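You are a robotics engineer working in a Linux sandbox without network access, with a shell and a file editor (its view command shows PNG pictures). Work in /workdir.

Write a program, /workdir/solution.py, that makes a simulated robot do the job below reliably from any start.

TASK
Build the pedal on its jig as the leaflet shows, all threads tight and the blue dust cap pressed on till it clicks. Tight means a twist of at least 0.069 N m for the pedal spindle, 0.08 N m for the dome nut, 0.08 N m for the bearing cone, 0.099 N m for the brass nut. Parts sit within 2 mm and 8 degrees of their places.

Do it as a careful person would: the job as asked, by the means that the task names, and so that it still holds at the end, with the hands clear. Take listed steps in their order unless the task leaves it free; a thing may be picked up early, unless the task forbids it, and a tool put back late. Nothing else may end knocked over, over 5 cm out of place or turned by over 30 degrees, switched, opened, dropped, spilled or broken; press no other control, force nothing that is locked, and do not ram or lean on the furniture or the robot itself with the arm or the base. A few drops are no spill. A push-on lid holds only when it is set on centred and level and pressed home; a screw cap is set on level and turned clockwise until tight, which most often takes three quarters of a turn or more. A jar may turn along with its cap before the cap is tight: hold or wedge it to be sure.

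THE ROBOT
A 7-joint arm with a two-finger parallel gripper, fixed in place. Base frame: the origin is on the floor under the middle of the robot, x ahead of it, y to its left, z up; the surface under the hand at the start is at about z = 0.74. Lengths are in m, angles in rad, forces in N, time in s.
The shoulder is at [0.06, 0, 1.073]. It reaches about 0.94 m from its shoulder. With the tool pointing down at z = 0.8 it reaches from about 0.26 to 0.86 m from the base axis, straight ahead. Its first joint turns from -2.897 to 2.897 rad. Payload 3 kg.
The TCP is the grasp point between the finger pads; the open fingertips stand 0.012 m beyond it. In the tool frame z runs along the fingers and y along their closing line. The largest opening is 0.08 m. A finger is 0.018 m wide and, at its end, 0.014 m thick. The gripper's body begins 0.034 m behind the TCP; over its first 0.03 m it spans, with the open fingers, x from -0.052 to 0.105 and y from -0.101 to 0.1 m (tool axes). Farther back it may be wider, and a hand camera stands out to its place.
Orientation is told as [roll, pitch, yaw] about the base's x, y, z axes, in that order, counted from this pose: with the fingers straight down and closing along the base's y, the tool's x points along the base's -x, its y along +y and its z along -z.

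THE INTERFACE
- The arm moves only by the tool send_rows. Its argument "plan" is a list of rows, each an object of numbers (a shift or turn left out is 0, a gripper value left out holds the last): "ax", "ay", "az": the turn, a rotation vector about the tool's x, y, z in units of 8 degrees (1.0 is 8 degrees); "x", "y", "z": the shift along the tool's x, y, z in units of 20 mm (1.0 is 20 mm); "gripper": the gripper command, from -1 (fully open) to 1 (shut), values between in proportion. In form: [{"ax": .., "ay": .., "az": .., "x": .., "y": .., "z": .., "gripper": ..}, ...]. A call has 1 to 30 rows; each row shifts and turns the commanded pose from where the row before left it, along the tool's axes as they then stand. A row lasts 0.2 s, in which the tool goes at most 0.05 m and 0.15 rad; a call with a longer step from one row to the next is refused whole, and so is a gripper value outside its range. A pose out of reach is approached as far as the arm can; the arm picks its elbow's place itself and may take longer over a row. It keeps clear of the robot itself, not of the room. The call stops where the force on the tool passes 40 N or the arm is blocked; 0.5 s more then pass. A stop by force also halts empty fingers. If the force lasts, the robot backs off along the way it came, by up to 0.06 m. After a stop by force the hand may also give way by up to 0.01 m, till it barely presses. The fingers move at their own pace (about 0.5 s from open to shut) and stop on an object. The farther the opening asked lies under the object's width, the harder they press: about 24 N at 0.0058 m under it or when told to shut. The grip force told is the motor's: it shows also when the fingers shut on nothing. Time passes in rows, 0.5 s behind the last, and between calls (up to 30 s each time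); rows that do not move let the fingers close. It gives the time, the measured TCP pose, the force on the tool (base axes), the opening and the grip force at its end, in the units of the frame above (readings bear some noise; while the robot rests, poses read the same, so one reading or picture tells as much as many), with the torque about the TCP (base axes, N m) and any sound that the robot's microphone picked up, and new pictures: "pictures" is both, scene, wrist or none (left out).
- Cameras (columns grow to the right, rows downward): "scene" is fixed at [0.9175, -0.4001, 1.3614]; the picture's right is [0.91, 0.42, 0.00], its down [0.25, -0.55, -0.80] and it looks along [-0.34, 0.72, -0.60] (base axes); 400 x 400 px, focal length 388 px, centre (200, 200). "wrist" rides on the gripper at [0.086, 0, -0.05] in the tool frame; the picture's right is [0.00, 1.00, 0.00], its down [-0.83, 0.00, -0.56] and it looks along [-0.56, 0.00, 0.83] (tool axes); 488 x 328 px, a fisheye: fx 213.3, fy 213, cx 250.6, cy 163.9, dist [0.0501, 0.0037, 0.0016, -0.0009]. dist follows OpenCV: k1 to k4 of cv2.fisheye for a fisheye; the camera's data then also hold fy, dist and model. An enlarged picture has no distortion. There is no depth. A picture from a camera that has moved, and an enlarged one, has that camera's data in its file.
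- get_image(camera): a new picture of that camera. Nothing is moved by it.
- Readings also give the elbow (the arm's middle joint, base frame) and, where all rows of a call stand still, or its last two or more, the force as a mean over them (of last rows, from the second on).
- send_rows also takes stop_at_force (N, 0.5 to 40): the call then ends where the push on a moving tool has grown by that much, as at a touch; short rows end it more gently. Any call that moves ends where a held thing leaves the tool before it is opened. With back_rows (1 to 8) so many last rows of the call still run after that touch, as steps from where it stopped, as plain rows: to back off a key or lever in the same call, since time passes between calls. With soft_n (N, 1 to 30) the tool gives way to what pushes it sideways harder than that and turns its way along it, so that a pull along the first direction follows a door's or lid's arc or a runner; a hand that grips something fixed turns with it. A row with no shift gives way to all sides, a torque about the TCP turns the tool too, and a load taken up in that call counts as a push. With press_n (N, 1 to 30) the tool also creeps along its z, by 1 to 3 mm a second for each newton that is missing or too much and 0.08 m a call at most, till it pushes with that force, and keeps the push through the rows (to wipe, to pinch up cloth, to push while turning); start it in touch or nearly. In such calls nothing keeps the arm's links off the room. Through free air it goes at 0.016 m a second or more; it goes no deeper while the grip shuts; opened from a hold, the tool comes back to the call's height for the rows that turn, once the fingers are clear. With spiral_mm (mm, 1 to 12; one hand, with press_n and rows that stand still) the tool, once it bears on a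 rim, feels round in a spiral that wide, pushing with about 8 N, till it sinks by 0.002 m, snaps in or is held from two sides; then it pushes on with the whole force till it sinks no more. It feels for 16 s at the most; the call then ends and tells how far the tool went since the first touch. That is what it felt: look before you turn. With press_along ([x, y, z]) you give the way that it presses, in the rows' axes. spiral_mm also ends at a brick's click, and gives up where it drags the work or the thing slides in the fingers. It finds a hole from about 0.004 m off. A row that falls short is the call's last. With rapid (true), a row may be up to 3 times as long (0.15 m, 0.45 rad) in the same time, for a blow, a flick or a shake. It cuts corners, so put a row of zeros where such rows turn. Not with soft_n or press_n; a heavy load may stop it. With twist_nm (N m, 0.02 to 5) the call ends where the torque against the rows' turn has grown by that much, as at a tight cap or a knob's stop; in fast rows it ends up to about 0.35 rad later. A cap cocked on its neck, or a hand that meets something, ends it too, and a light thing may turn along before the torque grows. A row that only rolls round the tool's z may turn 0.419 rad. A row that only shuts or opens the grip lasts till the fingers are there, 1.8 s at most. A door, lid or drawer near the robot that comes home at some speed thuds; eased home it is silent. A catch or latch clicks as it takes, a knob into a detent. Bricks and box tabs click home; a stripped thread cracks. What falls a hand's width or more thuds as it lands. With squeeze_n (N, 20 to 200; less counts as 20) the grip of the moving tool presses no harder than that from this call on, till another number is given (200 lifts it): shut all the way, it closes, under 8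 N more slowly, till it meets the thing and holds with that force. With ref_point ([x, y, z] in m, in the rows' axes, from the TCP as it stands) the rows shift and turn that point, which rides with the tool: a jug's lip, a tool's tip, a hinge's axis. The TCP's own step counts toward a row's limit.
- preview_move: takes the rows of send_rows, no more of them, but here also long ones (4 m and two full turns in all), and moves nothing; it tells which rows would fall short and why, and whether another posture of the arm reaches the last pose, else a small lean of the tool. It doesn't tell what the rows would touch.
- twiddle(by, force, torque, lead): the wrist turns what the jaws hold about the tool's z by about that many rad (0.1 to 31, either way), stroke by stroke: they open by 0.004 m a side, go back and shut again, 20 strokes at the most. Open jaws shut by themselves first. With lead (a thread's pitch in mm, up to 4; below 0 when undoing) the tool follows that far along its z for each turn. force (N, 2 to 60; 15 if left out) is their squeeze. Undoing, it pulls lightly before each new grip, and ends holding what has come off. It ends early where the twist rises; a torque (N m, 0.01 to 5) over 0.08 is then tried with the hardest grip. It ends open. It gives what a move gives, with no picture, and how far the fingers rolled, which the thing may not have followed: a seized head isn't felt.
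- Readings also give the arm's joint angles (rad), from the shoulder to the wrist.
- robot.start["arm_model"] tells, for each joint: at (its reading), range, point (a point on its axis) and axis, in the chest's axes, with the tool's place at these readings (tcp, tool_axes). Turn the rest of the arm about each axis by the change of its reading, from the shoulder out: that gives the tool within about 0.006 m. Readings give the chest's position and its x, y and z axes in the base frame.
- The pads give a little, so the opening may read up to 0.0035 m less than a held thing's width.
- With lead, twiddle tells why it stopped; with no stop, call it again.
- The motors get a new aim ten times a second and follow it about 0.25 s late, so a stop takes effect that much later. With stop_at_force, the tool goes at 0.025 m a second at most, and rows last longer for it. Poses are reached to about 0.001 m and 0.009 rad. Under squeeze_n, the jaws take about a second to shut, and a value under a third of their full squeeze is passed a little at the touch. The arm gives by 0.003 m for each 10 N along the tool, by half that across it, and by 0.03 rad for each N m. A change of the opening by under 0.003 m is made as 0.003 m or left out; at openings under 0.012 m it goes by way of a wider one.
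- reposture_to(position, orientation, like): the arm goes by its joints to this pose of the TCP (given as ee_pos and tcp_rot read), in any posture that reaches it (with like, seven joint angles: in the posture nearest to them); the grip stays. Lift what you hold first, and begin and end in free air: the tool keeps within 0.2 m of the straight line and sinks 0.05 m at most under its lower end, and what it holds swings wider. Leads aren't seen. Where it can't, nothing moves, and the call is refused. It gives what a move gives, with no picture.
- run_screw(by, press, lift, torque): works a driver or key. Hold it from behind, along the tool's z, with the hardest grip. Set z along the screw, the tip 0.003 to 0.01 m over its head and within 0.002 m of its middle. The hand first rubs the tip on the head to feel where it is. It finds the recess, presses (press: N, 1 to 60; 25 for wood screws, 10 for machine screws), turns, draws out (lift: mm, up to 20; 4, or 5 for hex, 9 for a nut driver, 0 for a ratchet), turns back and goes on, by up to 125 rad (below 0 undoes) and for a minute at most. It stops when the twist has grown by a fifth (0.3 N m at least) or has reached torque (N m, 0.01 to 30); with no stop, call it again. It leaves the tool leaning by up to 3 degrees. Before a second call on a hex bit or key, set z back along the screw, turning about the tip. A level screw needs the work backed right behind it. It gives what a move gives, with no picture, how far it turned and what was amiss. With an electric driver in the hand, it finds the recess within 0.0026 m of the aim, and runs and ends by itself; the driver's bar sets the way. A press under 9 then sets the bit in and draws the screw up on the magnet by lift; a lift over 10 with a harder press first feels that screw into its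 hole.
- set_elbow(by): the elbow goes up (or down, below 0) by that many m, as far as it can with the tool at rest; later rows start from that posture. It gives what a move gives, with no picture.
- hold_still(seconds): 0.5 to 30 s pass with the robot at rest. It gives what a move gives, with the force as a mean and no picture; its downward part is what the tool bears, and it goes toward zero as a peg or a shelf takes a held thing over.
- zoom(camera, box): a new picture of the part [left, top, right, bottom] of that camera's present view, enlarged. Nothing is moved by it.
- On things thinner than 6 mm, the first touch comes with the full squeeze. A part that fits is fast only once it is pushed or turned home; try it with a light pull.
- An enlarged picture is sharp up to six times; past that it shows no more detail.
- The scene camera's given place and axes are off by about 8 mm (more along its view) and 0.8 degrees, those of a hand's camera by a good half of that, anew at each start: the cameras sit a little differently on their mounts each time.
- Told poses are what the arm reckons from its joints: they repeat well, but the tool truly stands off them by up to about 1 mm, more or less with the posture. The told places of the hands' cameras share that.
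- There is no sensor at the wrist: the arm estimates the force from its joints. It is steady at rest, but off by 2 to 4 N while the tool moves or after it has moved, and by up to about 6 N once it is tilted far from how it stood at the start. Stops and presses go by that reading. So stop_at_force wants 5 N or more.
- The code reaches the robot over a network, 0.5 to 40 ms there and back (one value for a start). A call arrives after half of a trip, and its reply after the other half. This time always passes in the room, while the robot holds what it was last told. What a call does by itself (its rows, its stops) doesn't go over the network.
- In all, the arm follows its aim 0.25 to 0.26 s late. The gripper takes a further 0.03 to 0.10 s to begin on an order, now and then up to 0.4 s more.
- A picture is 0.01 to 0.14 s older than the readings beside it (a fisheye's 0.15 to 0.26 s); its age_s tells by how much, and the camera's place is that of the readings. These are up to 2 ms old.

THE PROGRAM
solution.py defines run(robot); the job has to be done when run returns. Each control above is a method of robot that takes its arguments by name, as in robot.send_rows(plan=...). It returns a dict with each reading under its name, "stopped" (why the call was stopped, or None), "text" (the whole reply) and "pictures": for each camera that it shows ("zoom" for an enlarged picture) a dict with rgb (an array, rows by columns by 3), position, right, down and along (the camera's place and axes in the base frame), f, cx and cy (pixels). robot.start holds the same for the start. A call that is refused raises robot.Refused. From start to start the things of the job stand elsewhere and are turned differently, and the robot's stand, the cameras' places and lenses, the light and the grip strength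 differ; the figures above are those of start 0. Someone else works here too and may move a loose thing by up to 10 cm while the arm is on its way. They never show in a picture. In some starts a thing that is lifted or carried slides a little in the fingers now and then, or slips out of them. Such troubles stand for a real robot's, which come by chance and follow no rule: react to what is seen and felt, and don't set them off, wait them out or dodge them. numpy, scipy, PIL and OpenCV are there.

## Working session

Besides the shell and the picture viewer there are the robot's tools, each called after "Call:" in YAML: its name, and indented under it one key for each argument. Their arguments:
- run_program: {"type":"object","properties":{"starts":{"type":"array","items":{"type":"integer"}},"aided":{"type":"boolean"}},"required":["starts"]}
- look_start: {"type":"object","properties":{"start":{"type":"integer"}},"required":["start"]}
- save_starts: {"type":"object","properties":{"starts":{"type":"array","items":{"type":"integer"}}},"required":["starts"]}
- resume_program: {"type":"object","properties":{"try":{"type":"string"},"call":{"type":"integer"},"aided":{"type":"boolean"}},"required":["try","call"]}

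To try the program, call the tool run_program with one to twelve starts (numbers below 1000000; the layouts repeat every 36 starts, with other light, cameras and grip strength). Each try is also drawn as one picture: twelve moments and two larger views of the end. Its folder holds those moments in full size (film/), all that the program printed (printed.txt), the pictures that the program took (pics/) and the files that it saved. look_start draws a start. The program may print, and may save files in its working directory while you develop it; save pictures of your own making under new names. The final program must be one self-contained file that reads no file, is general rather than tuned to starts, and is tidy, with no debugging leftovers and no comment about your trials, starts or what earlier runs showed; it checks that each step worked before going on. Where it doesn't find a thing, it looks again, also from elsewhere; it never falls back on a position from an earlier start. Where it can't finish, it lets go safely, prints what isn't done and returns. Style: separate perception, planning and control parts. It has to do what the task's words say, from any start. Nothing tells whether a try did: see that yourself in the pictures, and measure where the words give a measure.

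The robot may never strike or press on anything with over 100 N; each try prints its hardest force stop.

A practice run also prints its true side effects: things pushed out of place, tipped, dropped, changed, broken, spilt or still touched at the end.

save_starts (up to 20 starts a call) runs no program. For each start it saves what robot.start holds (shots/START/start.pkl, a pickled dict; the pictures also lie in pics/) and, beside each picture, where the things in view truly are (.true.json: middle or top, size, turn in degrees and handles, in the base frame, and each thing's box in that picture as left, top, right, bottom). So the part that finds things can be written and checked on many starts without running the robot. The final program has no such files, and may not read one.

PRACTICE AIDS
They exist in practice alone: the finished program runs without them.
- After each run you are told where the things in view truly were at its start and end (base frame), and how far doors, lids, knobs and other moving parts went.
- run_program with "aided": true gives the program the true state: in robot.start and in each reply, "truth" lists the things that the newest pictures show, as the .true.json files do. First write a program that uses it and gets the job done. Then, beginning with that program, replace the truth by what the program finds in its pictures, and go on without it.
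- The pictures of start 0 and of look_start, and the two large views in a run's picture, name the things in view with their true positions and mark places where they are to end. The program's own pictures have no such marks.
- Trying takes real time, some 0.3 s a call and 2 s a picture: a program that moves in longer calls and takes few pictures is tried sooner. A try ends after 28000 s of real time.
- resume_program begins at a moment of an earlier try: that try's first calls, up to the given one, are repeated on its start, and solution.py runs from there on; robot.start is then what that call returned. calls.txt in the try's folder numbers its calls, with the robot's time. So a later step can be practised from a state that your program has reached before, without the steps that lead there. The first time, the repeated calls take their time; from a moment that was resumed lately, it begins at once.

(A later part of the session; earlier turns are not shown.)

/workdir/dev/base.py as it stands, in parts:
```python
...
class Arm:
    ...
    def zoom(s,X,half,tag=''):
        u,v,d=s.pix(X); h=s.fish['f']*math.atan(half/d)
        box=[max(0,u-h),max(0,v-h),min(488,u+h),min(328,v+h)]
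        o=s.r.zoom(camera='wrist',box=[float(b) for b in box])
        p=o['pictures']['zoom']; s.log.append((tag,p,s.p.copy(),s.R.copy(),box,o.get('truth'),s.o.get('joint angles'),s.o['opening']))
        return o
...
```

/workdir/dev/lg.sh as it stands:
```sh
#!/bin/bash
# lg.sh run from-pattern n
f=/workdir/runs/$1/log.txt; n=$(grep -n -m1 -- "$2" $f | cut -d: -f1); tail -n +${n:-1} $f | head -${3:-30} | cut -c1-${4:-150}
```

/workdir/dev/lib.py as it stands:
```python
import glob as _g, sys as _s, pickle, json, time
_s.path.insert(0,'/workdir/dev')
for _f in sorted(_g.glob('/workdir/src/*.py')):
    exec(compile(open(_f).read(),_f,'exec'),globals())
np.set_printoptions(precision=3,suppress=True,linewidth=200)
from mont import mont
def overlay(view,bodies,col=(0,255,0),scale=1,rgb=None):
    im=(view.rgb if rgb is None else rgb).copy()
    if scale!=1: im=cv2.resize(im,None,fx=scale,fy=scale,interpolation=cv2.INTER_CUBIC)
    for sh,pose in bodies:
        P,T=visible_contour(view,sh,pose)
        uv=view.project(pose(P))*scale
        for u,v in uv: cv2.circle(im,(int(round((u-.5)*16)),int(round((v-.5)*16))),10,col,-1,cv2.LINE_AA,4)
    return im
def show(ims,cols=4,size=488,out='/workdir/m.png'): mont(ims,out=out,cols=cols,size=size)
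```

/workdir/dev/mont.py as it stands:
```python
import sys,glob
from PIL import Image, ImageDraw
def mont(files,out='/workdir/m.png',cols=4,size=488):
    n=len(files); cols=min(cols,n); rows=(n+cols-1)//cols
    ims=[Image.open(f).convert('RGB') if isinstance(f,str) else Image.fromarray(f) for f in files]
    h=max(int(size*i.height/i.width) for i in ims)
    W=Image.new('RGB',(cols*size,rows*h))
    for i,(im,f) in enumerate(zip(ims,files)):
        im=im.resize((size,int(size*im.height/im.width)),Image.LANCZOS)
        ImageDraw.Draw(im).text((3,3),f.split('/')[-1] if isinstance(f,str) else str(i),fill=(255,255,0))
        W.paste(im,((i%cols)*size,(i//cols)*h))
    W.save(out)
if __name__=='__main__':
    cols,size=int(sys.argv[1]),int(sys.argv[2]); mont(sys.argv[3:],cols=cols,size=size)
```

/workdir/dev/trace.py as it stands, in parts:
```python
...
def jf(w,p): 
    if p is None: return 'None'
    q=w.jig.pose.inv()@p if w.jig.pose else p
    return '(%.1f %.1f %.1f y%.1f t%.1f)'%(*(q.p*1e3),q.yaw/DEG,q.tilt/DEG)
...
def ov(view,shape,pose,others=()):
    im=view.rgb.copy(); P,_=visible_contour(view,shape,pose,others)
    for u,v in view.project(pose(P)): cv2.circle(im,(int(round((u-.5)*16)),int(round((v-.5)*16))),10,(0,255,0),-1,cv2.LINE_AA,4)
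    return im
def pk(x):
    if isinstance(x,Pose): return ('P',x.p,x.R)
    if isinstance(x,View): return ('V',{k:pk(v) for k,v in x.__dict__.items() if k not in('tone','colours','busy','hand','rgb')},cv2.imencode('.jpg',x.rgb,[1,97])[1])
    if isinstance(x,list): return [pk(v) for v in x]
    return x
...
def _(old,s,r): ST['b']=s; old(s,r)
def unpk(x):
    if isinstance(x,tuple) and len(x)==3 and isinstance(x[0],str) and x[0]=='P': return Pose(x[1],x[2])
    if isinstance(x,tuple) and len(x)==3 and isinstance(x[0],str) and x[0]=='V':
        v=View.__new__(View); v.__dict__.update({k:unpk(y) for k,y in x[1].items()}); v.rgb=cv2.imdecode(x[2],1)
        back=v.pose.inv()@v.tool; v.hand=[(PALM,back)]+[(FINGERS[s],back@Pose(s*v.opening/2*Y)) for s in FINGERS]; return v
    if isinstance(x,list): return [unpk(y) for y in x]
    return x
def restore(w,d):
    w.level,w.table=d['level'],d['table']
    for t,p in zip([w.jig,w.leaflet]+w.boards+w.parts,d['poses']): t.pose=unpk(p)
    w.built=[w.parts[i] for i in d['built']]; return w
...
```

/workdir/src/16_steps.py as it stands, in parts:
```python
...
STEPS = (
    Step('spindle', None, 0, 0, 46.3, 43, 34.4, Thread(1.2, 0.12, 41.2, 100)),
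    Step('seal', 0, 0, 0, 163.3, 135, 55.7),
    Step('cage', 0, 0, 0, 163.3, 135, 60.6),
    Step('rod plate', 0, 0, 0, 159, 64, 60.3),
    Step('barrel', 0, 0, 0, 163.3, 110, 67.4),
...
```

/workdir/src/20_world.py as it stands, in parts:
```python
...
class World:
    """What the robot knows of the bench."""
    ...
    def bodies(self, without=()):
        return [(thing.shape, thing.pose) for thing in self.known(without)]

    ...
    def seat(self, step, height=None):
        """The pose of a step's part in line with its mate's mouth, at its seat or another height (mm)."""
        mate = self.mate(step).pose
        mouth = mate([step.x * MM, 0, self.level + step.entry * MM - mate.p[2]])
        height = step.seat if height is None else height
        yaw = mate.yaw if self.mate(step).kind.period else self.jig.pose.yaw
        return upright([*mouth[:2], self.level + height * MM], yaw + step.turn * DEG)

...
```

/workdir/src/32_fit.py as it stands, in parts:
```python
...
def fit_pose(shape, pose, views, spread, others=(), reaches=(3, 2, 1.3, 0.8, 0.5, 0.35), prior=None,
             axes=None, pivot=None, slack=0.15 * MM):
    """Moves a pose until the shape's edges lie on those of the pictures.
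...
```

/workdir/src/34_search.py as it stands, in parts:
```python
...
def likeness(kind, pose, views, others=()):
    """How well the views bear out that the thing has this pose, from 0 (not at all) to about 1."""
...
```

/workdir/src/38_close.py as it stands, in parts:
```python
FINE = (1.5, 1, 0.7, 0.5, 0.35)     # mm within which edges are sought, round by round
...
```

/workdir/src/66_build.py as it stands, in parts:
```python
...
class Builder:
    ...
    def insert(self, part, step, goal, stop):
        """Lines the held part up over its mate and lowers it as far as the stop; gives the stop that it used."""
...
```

View /workdir/runs/025_start5/film.png

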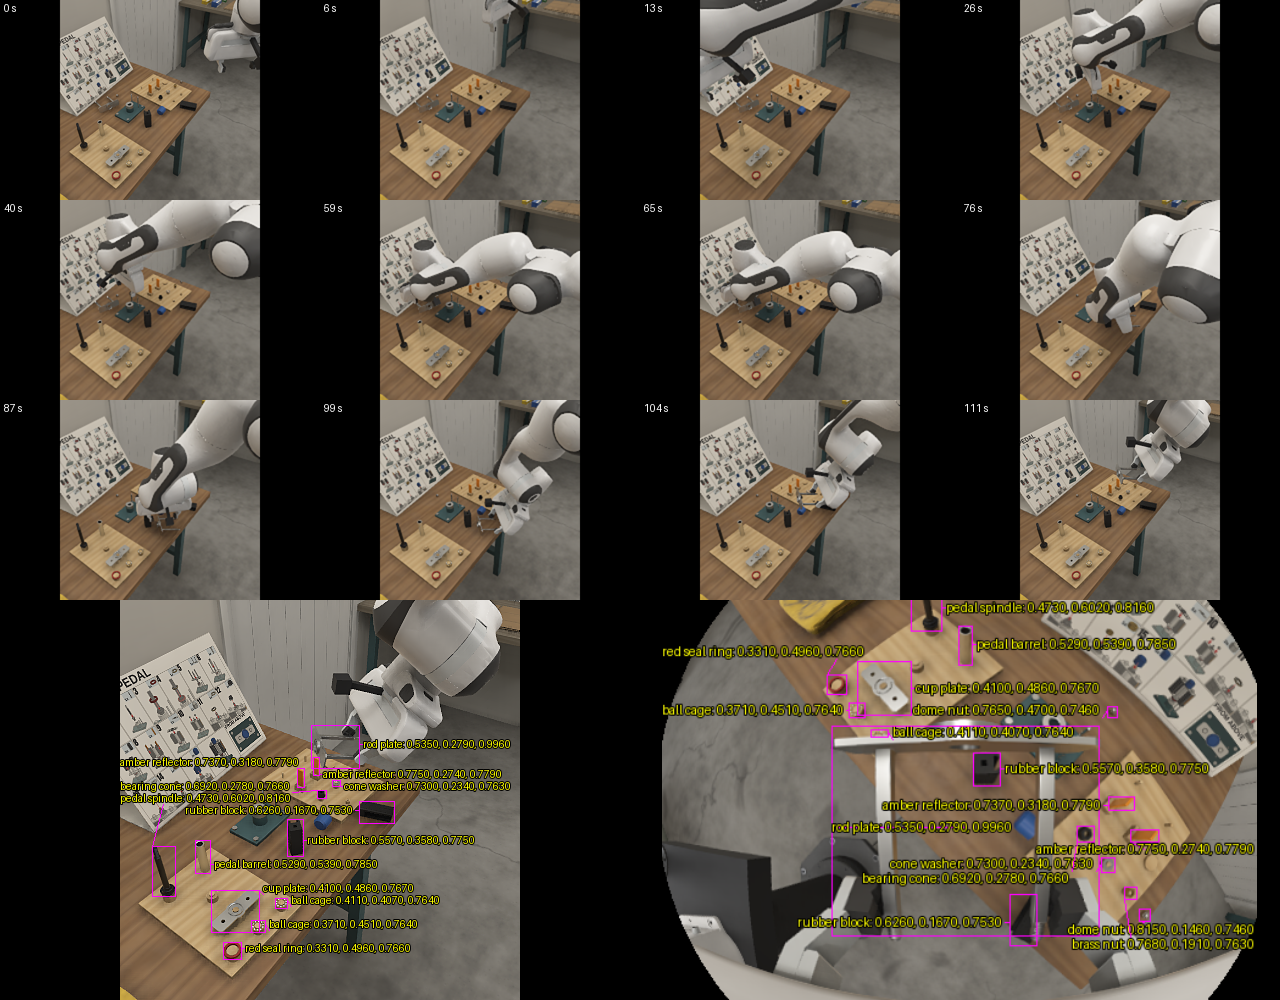

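```bash
cd /workdir && sed -n '218,224p' runs/025_start53/calls.txt | cut -c1-200; for s in 14 1 0 19; do echo == $s; dev/lg.sh 025_start$s 'STEP 7' 400 135 | grep -A24 -m1 "took o15" | grep -v "plan\|reposture" | cut -c6- | sed 's/stopped in row//; s/the force on the tool.*//' | head -17; done
```

```text
218 363.8 s send_rows
219 365.3 s send_rows
220 366.3 s hold_still
221 368.6 s send_rows
222 369.6 s send_rows
223 370.7 s send_rows
224 371.4 s send_rows
== 14
536  took o15.3/15.6 off [-0.3  0.   0.3]
540  hold #85 s0.87 d [ 0.37 -0.13 -0.82] [-0.9 -1.5  1.9] o15.3
540  seat #86 s0.43 (43.8 0.6 137.0 y1.6 t0.0) was (44.6 0.4 137.0 y2.1 t0.0)
544  align 4 [ 0.4 -0.   0.4] 0.3deg
545   * send_rows z179.1 F [-1.9, -1.3, 0.0] o15.3  13: 
550  hold #87 s0.90 d [ 0.35 -0.13 -0.59] [-0.5  0.1 -0.1] o15.3
550  seat #88 s0.50 (43.7 1.0 137.0 y1.1 t0.0) was (44.6 0.4 137.0 y2.1 t0.0)
554  align 4 [ 0.4 -0.2  0.7] 0.2deg
555   * send_rows z185.8 F [-3.0, -0.2, 0.9] o15.3  9: 
560  hold #89 s0.86 d [ 0.42 -0.04 -0.37] [ 0.   1.9 -0.8] o15.3
560  seat #90 s0.56 (44.0 1.3 137.0 y1.6 t0.0) was (44.6 0.4 137.0 y2.1 t0.0)
565  align 5 [ 0.5 -0.1  1.2] 0.5deg
566   * send_rows z187.9 F [-2.4, 0.4, 1.2] o15.4  9: 
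571  hold #91 s0.88 d [-2.85  0.17 -0.04] [-0.1 16.9  0.1] o15.4
577  hold #92 s0.84 d [ 0.28 -0.18 -0.27] [-0.4  0.1  0.2] o15.4
577  seat #93 s0.73 (43.6 0.5 137.0 y1.1 t0.0) was (44.6 0.4 137.0 y2.1 t0.0)
579  align 2 [-0.1 -0.3 -0.1] 0.1deg
== 1
326  took o15.6/15.6 off [ 0.  0. -0.]
330  hold #48 s0.87 d [ 0.54 -0.06 -0.6 ] [-0.8 -1.  -2.3] o15.6
330  seat #49 s0.54 (44.7 -0.7 137.0 y-2.1 t0.0) was (44.1 -0.7 137.0 y-0.2 t0.0)
332  align 2 [ 0.   0.2 -0.4] 0.6deg
333   * send_rows z184.3 F [-1.9, 1.5, 2.4] o15.6  10: 
338  hold #50 s0.77 d [-2.21 -0.03 -2.99] [-0.3 15.  -0. ] o15.6
342  hold #51 s0.86 d [-0.05  0.09  0.07] [0.2 0.  0.1] o15.6
342  seat #52 s0.50 (43.4 -0.7 137.0 y-2.6 t0.0) was (44.1 -0.7 137.0 y-0.2 t0.0)
344  align 2 [-0.3 -0.2 -0.2] 0.3deg
345   * send_rows z187.5 F [0.6, 0.2, 4.2] o15.6  8: 
350  hold #53 s0.72 d [ 1.59 -0.05 -0.89] [-0.5  6.9  0.4] o15.6
354  hold #54 s0.88 d [-0.14  0.09  0.68] [0.6 2.6 0.3] o15.6
354  seat #55 s0.45 (43.0 -0.6 137.0 y-3.1 t0.0) was (44.1 -0.7 137.0 y-0.2 t0.0)
356  align 2 [ 0.1 -0.1 -0.8] 0.3deg
357   * send_rows z184.4 F [0.2, 0.5, 1.9] o15.6  8: 
362  hold #56 s0.89 d [ 1.07 -0.06  0.21] [-0.   9.6  1. ] o15.6
366  hold #57 s0.83 d [-0.28 -0.03 -0.02] [0.3 0.5 0.3] o15.6
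== 0
357  took o15.4/15.6 off [0.8 0.  0.8]
363  hold #50 s0.85 d [ 0.33 -0.1  -0.92] [ 0.1 -1.2 -2. ] o15.4
363  seat #51 s0.49 (45.7 1.5 137.0 y1.6 t0.0) was (45.0 1.3 137.0 y0.6 t0.0)
365  align 2 [-0.2  0.2  0.5] 0.3deg
366   * send_rows z179.7 F [0.5, -0.1, 0.8] o15.4  13: 
371  hold #52 s0.85 d [ 0.1   0.14 -0.31] [-0.2 -2.1  0.2] o15.4
371  seat #53 s0.57 (45.5 1.6 137.0 y1.8 t0.0) was (45.0 1.3 137.0 y0.6 t0.0)
373  align 2 [ 0.2 -0.5  0.1] 0.2deg
374   * send_rows z186.3 F [-1.8, 0.3, 3.4] o15.4  10: 
379  hold #54 s0.75 d [-2.85 -0.02 -3.69] [-0.3 18.7  0.2] o15.4
383  hold #55 s0.78 d [-0.11  0.11  0.59] [ 0.2 -0.4  0.3] o15.4
383  seat #56 s0.49 (44.3 0.8 137.0 y0.0 t0.0) was (45.0 1.3 137.0 y0.6 t0.0)
385  align 2 [ 0.4  0.1 -0.9] 0.3deg
386  release (45.9 0.5 100.7 y179.8 t0.3)
390  line #57 reflector s0.29 (44.4 2.5 80.8 y-1.7 t2.2) exp 77.0 0.1s
393  line #58 reflector s0.35 (54.5 2.8 80.7 y-0.7 t9.1) exp 77.0 0.1s
393 TROUBLE the reflector did not go on
== 19
390  took o15.4/15.6 off [-0.4  0.  -0.4]
394  hold #60 s0.88 d [ 0.01 -0.05 -0.84] [-0.4 -0.8 -1.6] o15.4
394  seat #61 s0.48 (45.1 -1.0 137.0 y-0.2 t0.0) was (44.7 -1.0 137.0 y-0.6 t0.0)
398  align 4 [-0.2  0.1 -0.6] 0.1deg
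399   * send_rows z180.0 F [-2.9, -1.0, -1.5] o15.4  11: 
404  hold #62 s0.86 d [ 0.27 -0.09 -0.28] [-0.5 -1.4 -0.2] o15.4
404  seat #63 s0.69 (44.2 -1.2 137.0 y-0.1 t0.0) was (44.7 -1.0 137.0 y-0.6 t0.0)
408  align 4 [0.3 0.  0.9] 0.2deg
409  release (44.6 -0.7 94.7 y179.9 t0.2)
413  line #64 reflector s0.24 (50.4 0.6 80.9 y-1.9 t7.5) exp 77.0 0.1s
416  line #65 reflector s0.57 (50.7 -3.2 80.1 y0.6 t6.4) exp 77.0 0.1s
416 TROUBLE the reflector did not go on
417 == STEP 7 reflector real 1236 cpu 44
420  look #66 reflector s0.42 flat (31.2 50.6 -0.0 y103.1 t0.1) moved 97.5 0.3s
425 TROUBLE the reflector has moved
425  conf #67 s0.23 alone 0.06/109 flat (29.9 56.2 -0.0 y-76.8 t0.1) d [ 3.   4.9 -0. ]
426 == STEP 7 reflector real 1259 cpu 46
```

```bash
cd /workdir && cat > solution.py <<'E'
import cv2, numpy as np
from scipy.spatial.transform import Rotation
DOWN=np.diag([-1.,1,-1])
def run(robot):
    s=robot.start
    R=Rotation.from_euler('xyz',s['tcp_rot']).as_matrix()@DOWN
    d=R.T@np.array([0,0,-1.])
    print(s['ee_pos'],s['tcp_rot'],s['joint angles'])
    def mv(mm,n,**k):
        v=d*mm/20/n
        r=robot.send_rows(plan=[dict(x=v[0],y=v[1],z=v[2])]*n,**k); print(mm,r['ee_pos'],r['contact_force'],r['ft_torque'],(r['stopped'] or '')[:70]); return r
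    z=s['ee_pos'][2]
    r=mv((z-0.762)*1e3,6,stop_at_force=12)
    for i in range(7):
        r=mv(1.5,1,stop_at_force=12)
        if r['stopped'] or r['contact_force'][2]>8: break
    a=robot.zoom(camera='scene',box=[140,170,290,320])['pictures']['zoom']['rgb']
    b=robot.get_image(camera='wrist')['pictures']['wrist']['rgb']
    cv2.imwrite('a.png',a[...,::-1]); cv2.imwrite('b.png',b[...,::-1])
E
sed -n '82,85p' runs/025_start5/calls.txt
```

```text
82 94.9 s send_rows
83 95.9 s hold_still
84 98.5 s send_rows
85 99.5 s hold_still
```

Call:
resume_program:
  try: "025_start5"
  call: 83

```text
start 5: the program ran to its end; ended at 103 s after 10 calls; force stops 0; side effects: none; picture: runs/026_start5/film.png
truly, at the start (base frame, m): red seal ring middle [0.331, 0.496, 0.766], turned -48.0 degrees; ball cage middle [0.371, 0.451, 0.764], turned -48.0 degrees; ball cage middle [0.411, 0.407, 0.764], turned -48.0 degrees; rod plate middle [0.717, 0.524, 0.75], turned 116.0 degrees; pedal barrel middle [0.529, 0.539, 0.785], turned -48.0 degrees; rubber block middle [0.557, 0.358, 0.775], turned 3.0 degrees; amber reflector middle [0.737, 0.318, 0.779], turned -49.0 degrees; rubber block middle [0.626, 0.167, 0.753], turned 151.0 degrees; amber reflector middle [0.775, 0.274, 0.779], turned -49.0 degrees; cup plate middle [0.41, 0.486, 0.767], turned -48.0 degrees; cone washer middle [0.73, 0.234, 0.763], turned -49.0 degrees; pedal spindle middle [0.473, 0.602, 0.816], turned -48.0 degrees; bearing cone middle [0.692, 0.278, 0.766], turned -49.0 degrees; blue dust cap middle [0.614, 0.291, 0.755], turned -130.0 degrees
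truly, at the end (base frame, m): red seal ring middle [0.331, 0.496, 0.766], turned -48.0 degrees; ball cage middle [0.371, 0.451, 0.764], turned -48.0 degrees; ball cage middle [0.411, 0.407, 0.764], turned -48.0 degrees; rod plate middle [0.535, 0.279, 0.75], turned 0.0 degrees; pedal barrel middle [0.529, 0.539, 0.785], turned -48.0 degrees; rubber block middle [0.557, 0.358, 0.775], turned 3.0 degrees; amber reflector middle [0.737, 0.318, 0.779], turned -49.0 degrees; amber reflector middle [0.775, 0.274, 0.779], turned -49.0 degrees; cup plate middle [0.41, 0.486, 0.767], turned -48.0 degrees; cone washer middle [0.73, 0.234, 0.763], turned -49.0 degrees; pedal spindle middle [0.473, 0.602, 0.816], turned -48.0 degrees; bearing cone middle [0.692, 0.278, 0.766], turned -49.0 degrees; brass nut middle [0.768, 0.191, 0.763], turned -49.0 degrees; blue dust cap middle [0.614, 0.291, 0.755], turned -130.0 degrees; rubber parts board middle [0.76, 0.261, 0.753], turned -49.0 degrees; steel parts board middle [0.442, 0.514, 0.754], turned -48.0 degrees
[0.5348, 0.2536, 0.7957] [-0.002, 0.705, -1.557] [0.654, 0.506, -0.279, 2.225, 1.492, 0.771, 0.665]
33.69999999999995 [0.5349, 0.254, 0.7629] [1.2, -1.6, 1.4] [-0.12, 0.12, 0.14] 
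1.5 [0.5351, 0.2538, 0.7614] [1.2, -1.7, 1.5] [-0.12, 0.1, 0.15] 
1.5 [0.5352, 0.2538, 0.7592] [1.6, -1.3, 1.7] [-0.14, 0.14, 0.22] 
1.5 [0.5353, 0.2539, 0.7582] [1.5, -1.3, 1.8] [-0.18, 0.15, 0.2] 
1.5 [0.5346, 0.2538, 0.7563] [1.2, -1.3, 1.5] [-0.14, 0.1, 0.19] 
1.5 [0.5348, 0.254, 0.7551] [1.6, -1.3, 1.8] [-0.14, 0.13, 0.24] 
1.5 [0.535, 0.2539, 0.7548] [1.3, -1.4, 3.9] [-0.12, 0.09, 0.26] 
1.5 [0.535, 0.2539, 0.7547] [-0.9, -1.8, 9.9] [-0.11, 0.09, 0.23]
```

```bash
cd /workdir; grep -n -A14 "def finger_shape" src/12_models.py
cat > solution.py <<'E'
import cv2, numpy as np
def run(robot):
    s=robot.start
    print(s['ee_pos'],s['tcp_rot'],s['opening'])
    a=robot.zoom(camera='wrist',box=[170,90,330,250])['pictures']['zoom']['rgb']
    r=robot.send_rows(plan=[dict(gripper=1)],squeeze_n=20); print(r['ee_pos'],r['opening'],r['gripper_force'],r['contact_force'])
    b=robot.zoom(camera='wrist',box=[170,90,330,250])['pictures']['zoom']['rgb']
    r=robot.send_rows(plan=[dict(z=-0.4)]*3); print(r['ee_pos'],r['opening'],r['gripper_force'],r['stopped'])
    c=robot.zoom(camera='wrist',box=[170,90,330,250])['pictures']['zoom']['rgb']
    cv2.imwrite('/workdir/m.png',np.hstack([a,b,c])[...,::-1])
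E
```

```text
59:def finger_shape(side):
60-    """One finger in the tool's frame, with the jaws shut."""
61-    def across(x, near, far):
62-        return rect(-x, x, *sorted((side * near, side * far)))
63-
64-    shape = Shape(0.7).solid(across(8.5, 0, 14.3), -5.5, across(8.4, 0, 14.3), 9.5)
65-    shape.solid(across(8.4, 0, 14.3), 9.5, across(6, 0, 13.5), 12)
66-    shape.solid(across(9.5, 13, 25), -22, across(8.8, 8, 15), -5.5)
67-    shape.solid(across(10.5, 9, 26), -36, across(9.5, 13, 25), -22)
68-    for a, b in (((8.45, 9.37, -4.5), (8.45, 9.37, 8)), ((-8.25, 1, -5.5), (-8.25, 7, -5.5)),
69-                 ((7.4, 1, 10.85), (7.4, 11, 10.85)), ((8.45, 14.3, -4.5), (8.45, 14.3, 8)),
70-                 ((7, 8, -5.5), (-8, 8, -5.5))):
71-        shape.line(np.multiply(a, (1, side, 1)), np.multiply(b, (1, side, 1)))
72-    return shape.done(halo=0.5)
73-
```

Call:
resume_program:
  try: "025_start53"
  call: 220

```text
start 53: the program ran to its end; ended at 370 s after 5 calls; force stops 0; side effects: pedal seal is still touched; picture: runs/027_start53/film.png
truly, at the start (base frame, m): red seal ring middle [0.272, 0.425, 0.766], turned -49.0 degrees; ball cage middle [0.312, 0.38, 0.764], turned -49.0 degrees; ball cage middle [0.352, 0.335, 0.764], turned -49.0 degrees; rod plate middle [0.535, 0.25, 0.783], turned 57.0 degrees; pedal barrel middle [0.471, 0.467, 0.785], turned -49.0 degrees; rubber block middle [0.468, 0.342, 0.775], turned -144.0 degrees; amber reflector middle [0.67, 0.257, 0.779], turned -45.0 degrees; rubber block middle [0.622, 0.046, 0.775], turned -105.0 degrees; amber reflector middle [0.711, 0.216, 0.779], turned -45.0 degrees; cup plate middle [0.351, 0.415, 0.767], turned -49.0 degrees; cone washer middle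 [0.668, 0.173, 0.763], turned -45.0 degrees; pedal spindle middle [0.414, 0.53, 0.816], turned -49.0 degrees; dome nut middle [0.817, 0.24, 0.756], turned -150.0 degrees; dome nut middle [0.689, 0.337, 0.746], turned -163.0 degrees; bearing cone middle [0.627, 0.214, 0.766], turned -45.0 degrees; brass nut middle [0.709, 0.132, 0.763], turned -45.0 degrees
truly, at the end (base frame, m): red seal ring middle [0.294, 0.546, 0.766], turned 131.0 degrees; ball cage middle [0.352, 0.335, 0.764], turned -49.0 degrees; rod plate middle [0.535, 0.25, 0.783], turned 57.0 degrees; pedal barrel middle [0.471, 0.467, 0.785], turned -49.0 degrees; rubber block middle [0.468, 0.342, 0.775], turned -144.0 degrees; amber reflector middle [0.67, 0.257, 0.779], turned -45.0 degrees; rubber block middle [0.622, 0.046, 0.775], turned -105.0 degrees; amber reflector middle [0.711, 0.216, 0.779], turned -45.0 degrees; cup plate middle [0.351, 0.415, 0.767], turned -49.0 degrees; cone washer middle [0.668, 0.173, 0.763], turned -45.0 degrees; pedal spindle middle [0.576, 0.35, 0.839], turned 41.0 degrees; dome nut middle [0.817, 0.24, 0.756], turned -150.0 degrees; dome nut middle [0.335, 0.592, 0.746], turned 35.0 degrees; bearing cone middle [0.627, 0.214, 0.766], turned -45.0 degrees; brass nut middle [0.709, 0.132, 0.763], turned -45.0 degrees; blue dust cap middle [0.659, 0.378, 0.754], turned -74.0 degrees
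[0.2947, 0.5463, 0.7536] [0.002, 0.002, 1.831] 0.0398
[0.2948, 0.5463, 0.7538] 0.0136 17.4 [0.8, 0.8, -0.6]
[0.2944, 0.5456, 0.7777] 0.0136 16.9 None
```

View /workdir/m.png

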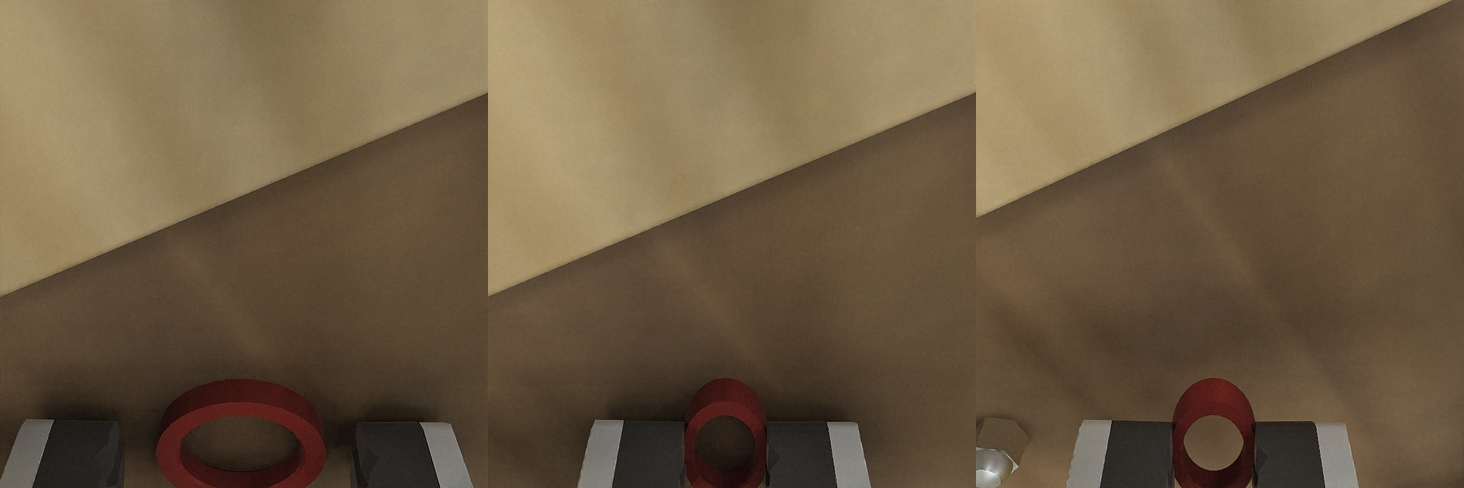

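```bash
cd /workdir
cat > dev/c.py <<'E'
import sys; sys.path.insert(0,'/workdir/dev')
from lib import *
_t=open('/workdir/dev/trace.py').read()
exec(_t[:_t.index('ST=')]); exec(_t[_t.index('def ov('):_t.index('def pk(')]); exec(_t[_t.index('def unpk'):_t.index('LAST=99')])
def cases(run,kind=None,ns=None):
    with open(f'/workdir/runs/{run}/cases.pkl','rb') as f:
        while True:
            try: c=pickle.load(f)
            except Exception: return
            if (kind is None or c['kind']==kind) and (ns is None or c['n'] in ns):
                w=restore(World(),c['world']); d={k:unpk(v) for k,v in c.items() if k!='world'}; d['w']=w
                if 'part' in d: d['part']=w.parts[d['part']]
                if 'step' in d: d['step']=STEPS[d['step']]
                yield d
def runs(pre): return sorted(x.split('/')[-1] for x in _g.glob(f'/workdir/runs/{pre}*'))
import glob as _g
E
cat > dev/c1.py <<'E'
from c import *
for r in runs('025'):
    seen={}
    for c in cases(r,'line'):
        part,w,st,vs=c['part'],c['w'],c['step'],c['views']
        if len(vs)!=2 or part.name not in('cage','block','reflector','seal'): continue
        seen[part.name]=seen.get(part.name,0)+1
        if seen[part.name]>2: continue
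        others=w.bodies([part]); out=[]
        for dh in (-1.5,0,1.5,3,5):
            p=fit_pose(part.shape,w.seat(st,st.seat+dh),vs,(0.5,0.5,0.03,0.1,0.1,5),others,FINE)
            out.append('%.2f'%likeness(part.kind,p,vs,others)[0])
            if dh==0: p0=p
        print(r[9:],c['n'],part.name,' '.join(out),jf(w,p0),'old %.2f'%likeness(part.kind,c['out'],vs,others)[0],jf(w,c['out']))
E
cd dev && python3 c1.py
```

```text
0 25 cage 0.65 0.70 0.66 0.53 0.44 (-0.1 0.2 60.6 y0.0 t0.0) old 0.71 (-0.1 0.2 61.7 y-2.9 t2.6)
0 58 reflector 0.00 0.00 0.00 0.29 0.33 (45.0 1.3 77.0 y0.6 t0.0) old 0.36 (54.5 2.8 80.7 y-0.7 t9.1)
1 25 cage 0.61 0.72 0.67 0.52 0.52 (-0.1 -0.0 60.6 y-0.0 t0.0) old 0.72 (-0.1 -0.2 61.7 y0.7 t2.2)
12 23 seal 0.43 0.41 0.54 0.56 0.40 (-0.1 -0.2 55.7 y0.0 t0.0) old 0.87 (1.4 -0.5 58.8 y0.3 t13.6)
14 30 cage 0.58 0.70 0.69 0.61 0.51 (0.1 0.0 60.6 y-0.0 t0.0) old 0.71 (0.4 -0.2 62.3 y-1.9 t1.8)
14 43 cage 0.62 0.67 0.76 0.61 0.55 (0.1 0.1 60.6 y0.0 t0.0) old 0.74 (0.5 0.1 62.6 y-0.8 t1.2)
14 82 block 0.62 0.71 0.54 0.50 0.40 (-29.7 -0.2 67.2 y179.9 t0.2) old 0.68 (-29.9 0.1 67.3 y-179.7 t0.4)
18 15 seal 0.46 0.41 0.63 0.57 0.47 (-0.2 -0.2 55.7 y-0.0 t0.0) old 0.67 (-1.2 0.3 57.8 y-0.0 t2.6)
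19 20 cage 0.62 0.70 0.72 0.63 0.46 (-0.3 0.1 60.6 y0.0 t0.1) old 0.69 (0.1 0.2 62.9 y0.2 t1.1)
19 34 cage 0.62 0.73 0.71 0.58 0.49 (0.3 0.1 60.6 y-0.0 t0.0) old 0.73 (0.4 0.2 61.7 y0.9 t3.0)
19 65 reflector 0.00 0.00 0.00 0.44 0.47 (44.7 -1.0 77.0 y-0.6 t0.0) old 0.60 (50.7 -3.2 80.1 y0.6 t6.4)
19 72 reflector 0.00 0.00 0.00 0.42 0.47 (44.7 -1.0 77.0 y-0.6 t0.0) old 0.54 (46.1 -0.6 79.4 y-0.6 t1.3)
2 26 cage 0.54 0.57 0.55 0.57 0.60 (-0.7 0.4 60.6 y-0.0 t0.0) old 0.76 (0.3 -0.3 65.3 y-1.3 t17.7)
2 33 cage 0.45 0.51 0.55 0.58 0.57 (0.3 0.5 60.6 y-0.0 t0.0) old 0.67 (-0.4 -0.4 64.6 y-0.2 t13.5)
2 74 block 0.41 0.41 0.41 0.32 0.38 (30.6 -0.4 67.2 y0.1 t0.1) old 0.67 (32.0 -0.7 66.9 y-0.4 t0.2)
2 80 block 0.49 0.63 0.51 0.41 0.35 (-28.7 -0.9 67.2 y179.3 t0.1) old 0.64 (-28.5 -0.9 67.0 y179.3 t0.5)
2 86 reflector 0.00 0.00 0.00 0.23 0.20 (45.1 -0.6 77.0 y-0.4 t0.0) old 0.28 (38.8 4.0 80.6 y-1.9 t7.5)
2 95 reflector 0.00 0.00 0.00 0.44 0.43 (45.1 -0.6 77.0 y-0.4 t0.0) old 0.34 (57.3 -4.8 79.8 y5.1 t12.5)
3 20 seal 0.46 0.58 0.63 0.63 0.47 (-0.1 1.1 55.7 y-0.0 t0.0) old 0.80 (0.1 0.5 57.3 y-0.4 t6.6)
53 19 seal 0.41 0.44 0.41 0.33 0.31 (-0.1 0.3 55.7 y0.0 t0.0) old 0.62 (1.2 -0.4 52.8 y1.1 t19.7)
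```

```bash
cd /workdir && grep -n -A24 "def block_shape" src/12_models.py; sed -n 1,163p src/10_shape.py | grep -v '^\s*$' | sed -n '18,150p'
```

```text
35:def block_shape():
36-    """The origin lies in the square hole, the slot is on the +x side and open at the top."""
37-    half = [(-11, -10.5), (-9.5, -12), (16.2, -12), (17.7, -10.5)]
38-    slot = [(17.7, -6), (15.7, -6), (15.7, -8.4), (11, -8.4)]
39-    mirrored = [(x, -y) for x, y in (half + slot)[::-1]]
40-    shape = Shape().prism(half + mirrored[4:], 0, 69.8, upper=False, sides=False)
41-    shape.outline(half + slot + mirrored, 69.8).outline(box(6.8, 6.8), 0).outline(box(6.8, 6.8), 69.8)
42-    for x, y in rect(-10.3, 17, -11.8, 11.8):
43-        shape.line((x, y, 0), (x, y, 69.8))
44-    for y in (-6, 6):
45-        shape.line((17.7, y, 11.2), (17.7, y, 69.8))
46-    return shape.line((17.7, -6, 11.2), (17.7, 6, 11.2)).done()
47-
48-
49-def jig_shape():
50-    shape = Shape(2.0).solid(box(112, 74), 0, box(112, 74), 12)
51-    shape.lathe([(16, 12), (16, 32.3), (16, 46.3)], rims=[1, 2])
52-    for x, y in itertools.product((-48.8, 48.8), (-28.9, 28.9)):
53-        shape.prism(hexagon(10.3, (x, y)), 12, 14.4, lower=False, sides=False)
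54-    for y in (-17.1, 17.1):
55-        shape.lathe([(2.45, 12), (2.45, 69.5), (0.8, 71.5)], (36, y), rims=[])
56-    return shape.done()
57-
58-
59-def finger_shape(side):
        n = self._count(np.linalg.norm(b - a))
        self.edges += [(*(a + (b - a) * (i + 0.5) / n), *unit(b - a)) for i in range(n)]
        return self
    def outline(self, polygon, z):
        for a, b in zip(polygon, [*polygon[1:], polygon[0]]):
            self.line((*a, z), (*b, z))
        return self
    def circle(self, r, z, at=(0, 0), span=(0, 360)):
        n = max(8, self._count(r * (span[1] - span[0]) * DEG))
        for t in (span[0] + (span[1] - span[0]) * (np.arange(n) + 0.5) / n) * DEG:
            c, s = math.cos(t), math.sin(t)
            self.edges.append((at[0] + r * c, at[1] + r * s, z, -s, c, 0))
        return self
    def solid(self, lower, z0, upper, z1):
        """A convex piece between two anticlockwise polygons."""
        a = np.array([(*q, z0) for q in lower], float)
        b = np.array([(*q, z1) for q in upper], float)
        normals = unit(np.cross(np.roll(a, -1, 0) - a + np.roll(b, -1, 0) - b, b - a))
        planes = [(*n, n @ q) for n, q in zip(normals, a)] + [(0, 0, -1, -z0), (0, 0, 1, z1)]
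        self.pieces.append((np.vstack([a, b]), np.array(planes)))
        return self
    def prism(self, polygon, z0, z1, lower=True, upper=True, sides=True):
        self.solid(polygon, z0, polygon, z1)
        for wanted, z in ((lower, z0), (upper, z1)):
            if wanted:
                self.outline(polygon, z)
        if sides:
            for q in polygon:
                self.line((*q, z0), (*q, z1))
        return self
    def lathe(self, profile, at=(0, 0), rims=None):
        """A round solid from (radius, height) pairs; `rims` lists those that show as edges."""
        for (r0, z0), (r1, z1) in zip(profile, profile[1:]):
            if z1 > z0:
                self.solid(ngon(self.SIDES, r0, at), z0, ngon(self.SIDES, r1, at), z1)
                n = self._count(z1 - z0)
                self.limbs += [(*at, z0 + t * (z1 - z0), r0 + t * (r1 - r0), (r1 - r0) / (z1 - z0))
                               for t in (np.arange(n) + 0.5) / n]
        for i in range(len(profile)) if rims is None else rims:
            self.circle(*profile[i], at)
        return self
    def done(self, halo=-0.06):
        """Ends the building. The solid hides what lies within `halo` of it."""
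        self.edges = np.array(self.edges, float).reshape(-1, 6) * [MM, MM, MM, 1, 1, 1]
        self.limbs = np.array(self.limbs, float).reshape(-1, 5) * [MM, MM, MM, MM, 1]
        self.corners = [corners * MM for corners, _ in self.pieces]
        most = max(len(planes) for _, planes in self.pieces)
        self.planes = np.array([np.resize(planes, (most, 4)) for _, planes in self.pieces]) * [1, 1, 1, MM]
        points = np.vstack(self.corners + [self.edges[:, :3]])
        self.hull = points[ConvexHull(points).vertices]
        self.low, self.high = points.min(0), points.max(0)
        self.centre = (self.low + self.high) / 2
        self.radius = np.linalg.norm(self.hull - self.centre, axis=1).max()
        self.halo = halo * MM
        return self
    def skin(self):
        """Points spread over the solid's surface."""
        gap = max(2.5 * MM, self.radius / 25)
        points = []
        for corners in self.corners:
            lower, upper = np.split(corners, 2)
            rings = [lower + t * (upper - lower) for t in steps(np.abs(upper - lower).max(), gap)]
            middle = upper.mean(0)
            rings += [middle + t * (upper - middle) for t in steps(np.abs(upper - middle).max(), 1.6 * gap)]
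            for ring in rings:
                points += [a + np.outer(steps(np.linalg.norm(b - a), gap)[1:], b - a)
                           for a, b in zip(ring, np.roll(ring, -1, 0))]
        points = np.vstack(points)
        return points[np.unique(np.round(points / (0.6 * gap)), axis=0, return_index=True)[1]]
    def core(self):
        """Points spread evenly through the solid."""
        points = np.random.default_rng(0).uniform(self.low, self.high, (1500, 3))
        return points[self.distance(points) < 0][:60]
    def contour(self, eye):
        """Points and tangents of all edges and outlines, for an eye in the shape's frame."""
        points, tangents = [self.edges[:, :3]], [self.edges[:, 3:]]
        centre, r, slope = self.limbs[:, :3], self.limbs[:, 3], self.limbs[:, 4]
        to_eye = eye - centre
        cosine = (r + slope * to_eye[:, 2]) / np.maximum(np.hypot(to_eye[:, 0], to_eye[:, 1]), 1e-9)
        ok = np.abs(cosine) < 0.97
        for side in (1, -1):
            t = np.arctan2(to_eye[ok, 1], to_eye[ok, 0]) + side * np.arccos(cosine[ok])
            out = np.stack([np.cos(t), np.sin(t), 0 * t], 1)
            points.append(centre[ok] + r[ok, None] * out)
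            tangents.append(unit(slope[ok, None] * out + Z))
        return np.vstack(points), np.vstack(tangents)
    def hides(self, points, eye):
        """Which of the points (shape's frame) the solid hides from the eye."""
        normals, offsets = self.planes[..., :3].reshape(-1, 3), self.planes[..., 3].ravel() + self.halo
        start = (points @ normals.T - offsets).reshape(len(points), *self.planes.shape[:2])
        end = (normals @ eye - offsets).reshape(self.planes.shape[:2])
        with np.errstate(divide='ignore', invalid='ignore'):
            t = start / (start - end)
        enters = np.where(start > 0, np.where(end > 0, np.inf, t), 0).max(2)
        leaves = np.where((start <= 0) & (end > 0), t, 1).min(2)
        return (enters < leaves).any(1)
    def distance(self, points):
        """A lower bound of each point's distance to the solid; below 0 inside it."""
        heights = points @ self.planes[..., :3].reshape(-1, 3).T - self.planes[..., 3].ravel()
        return heights.reshape(len(points), *self.planes.shape[:2]).max(2).min(1)
def steps(length, gap):
    """Even shares from 0 to 1 of a length, at most `gap` apart."""
    return np.linspace(0, 1, 1 + max(1, math.ceil(length / gap - 1e-9)))
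def ngon(n, r, at=(0, 0), start=0.0):
    angles = start * DEG + 2 * math.pi * np.arange(n) / n
    return [(at[0] + r * math.cos(t), at[1] + r * math.sin(t)) for t in angles]
def hexagon(flats, at=(0, 0), start=30.0):
    return ngon(6, flats / math.sqrt(3), at, start)
def rect(x0, x1, y0, y1, cut=0.0):
    if not cut:
        return [(x0, y0), (x1, y0), (x1, y1), (x0, y1)]
    return [(x0, y0 + cut), (x0 + cut, y0), (x1 - cut, y0), (x1, y0 + cut),
            (x1, y1 - cut), (x1 - cut, y1), (x0 + cut, y1), (x0, y1 - cut)]
def box(w, d, at=(0, 0), cut=0.0):
    return rect(at[0] - w / 2, at[0] + w / 2, at[1] - d / 2, at[1] + d / 2, cut)
```

```bash
cd /workdir/runs && python3 ../dev/mont.py 4 380 025_start1/o049*.jpg 025_start1/o052*.jpg 025_start14/o086*.jpg 025_start14/o093*.jpg 025_start0/o051*.jpg 025_start19/o061*.jpg 025_start19/o063*.jpg 025_start2/o093*.jpg
```

```text
(no output)
```

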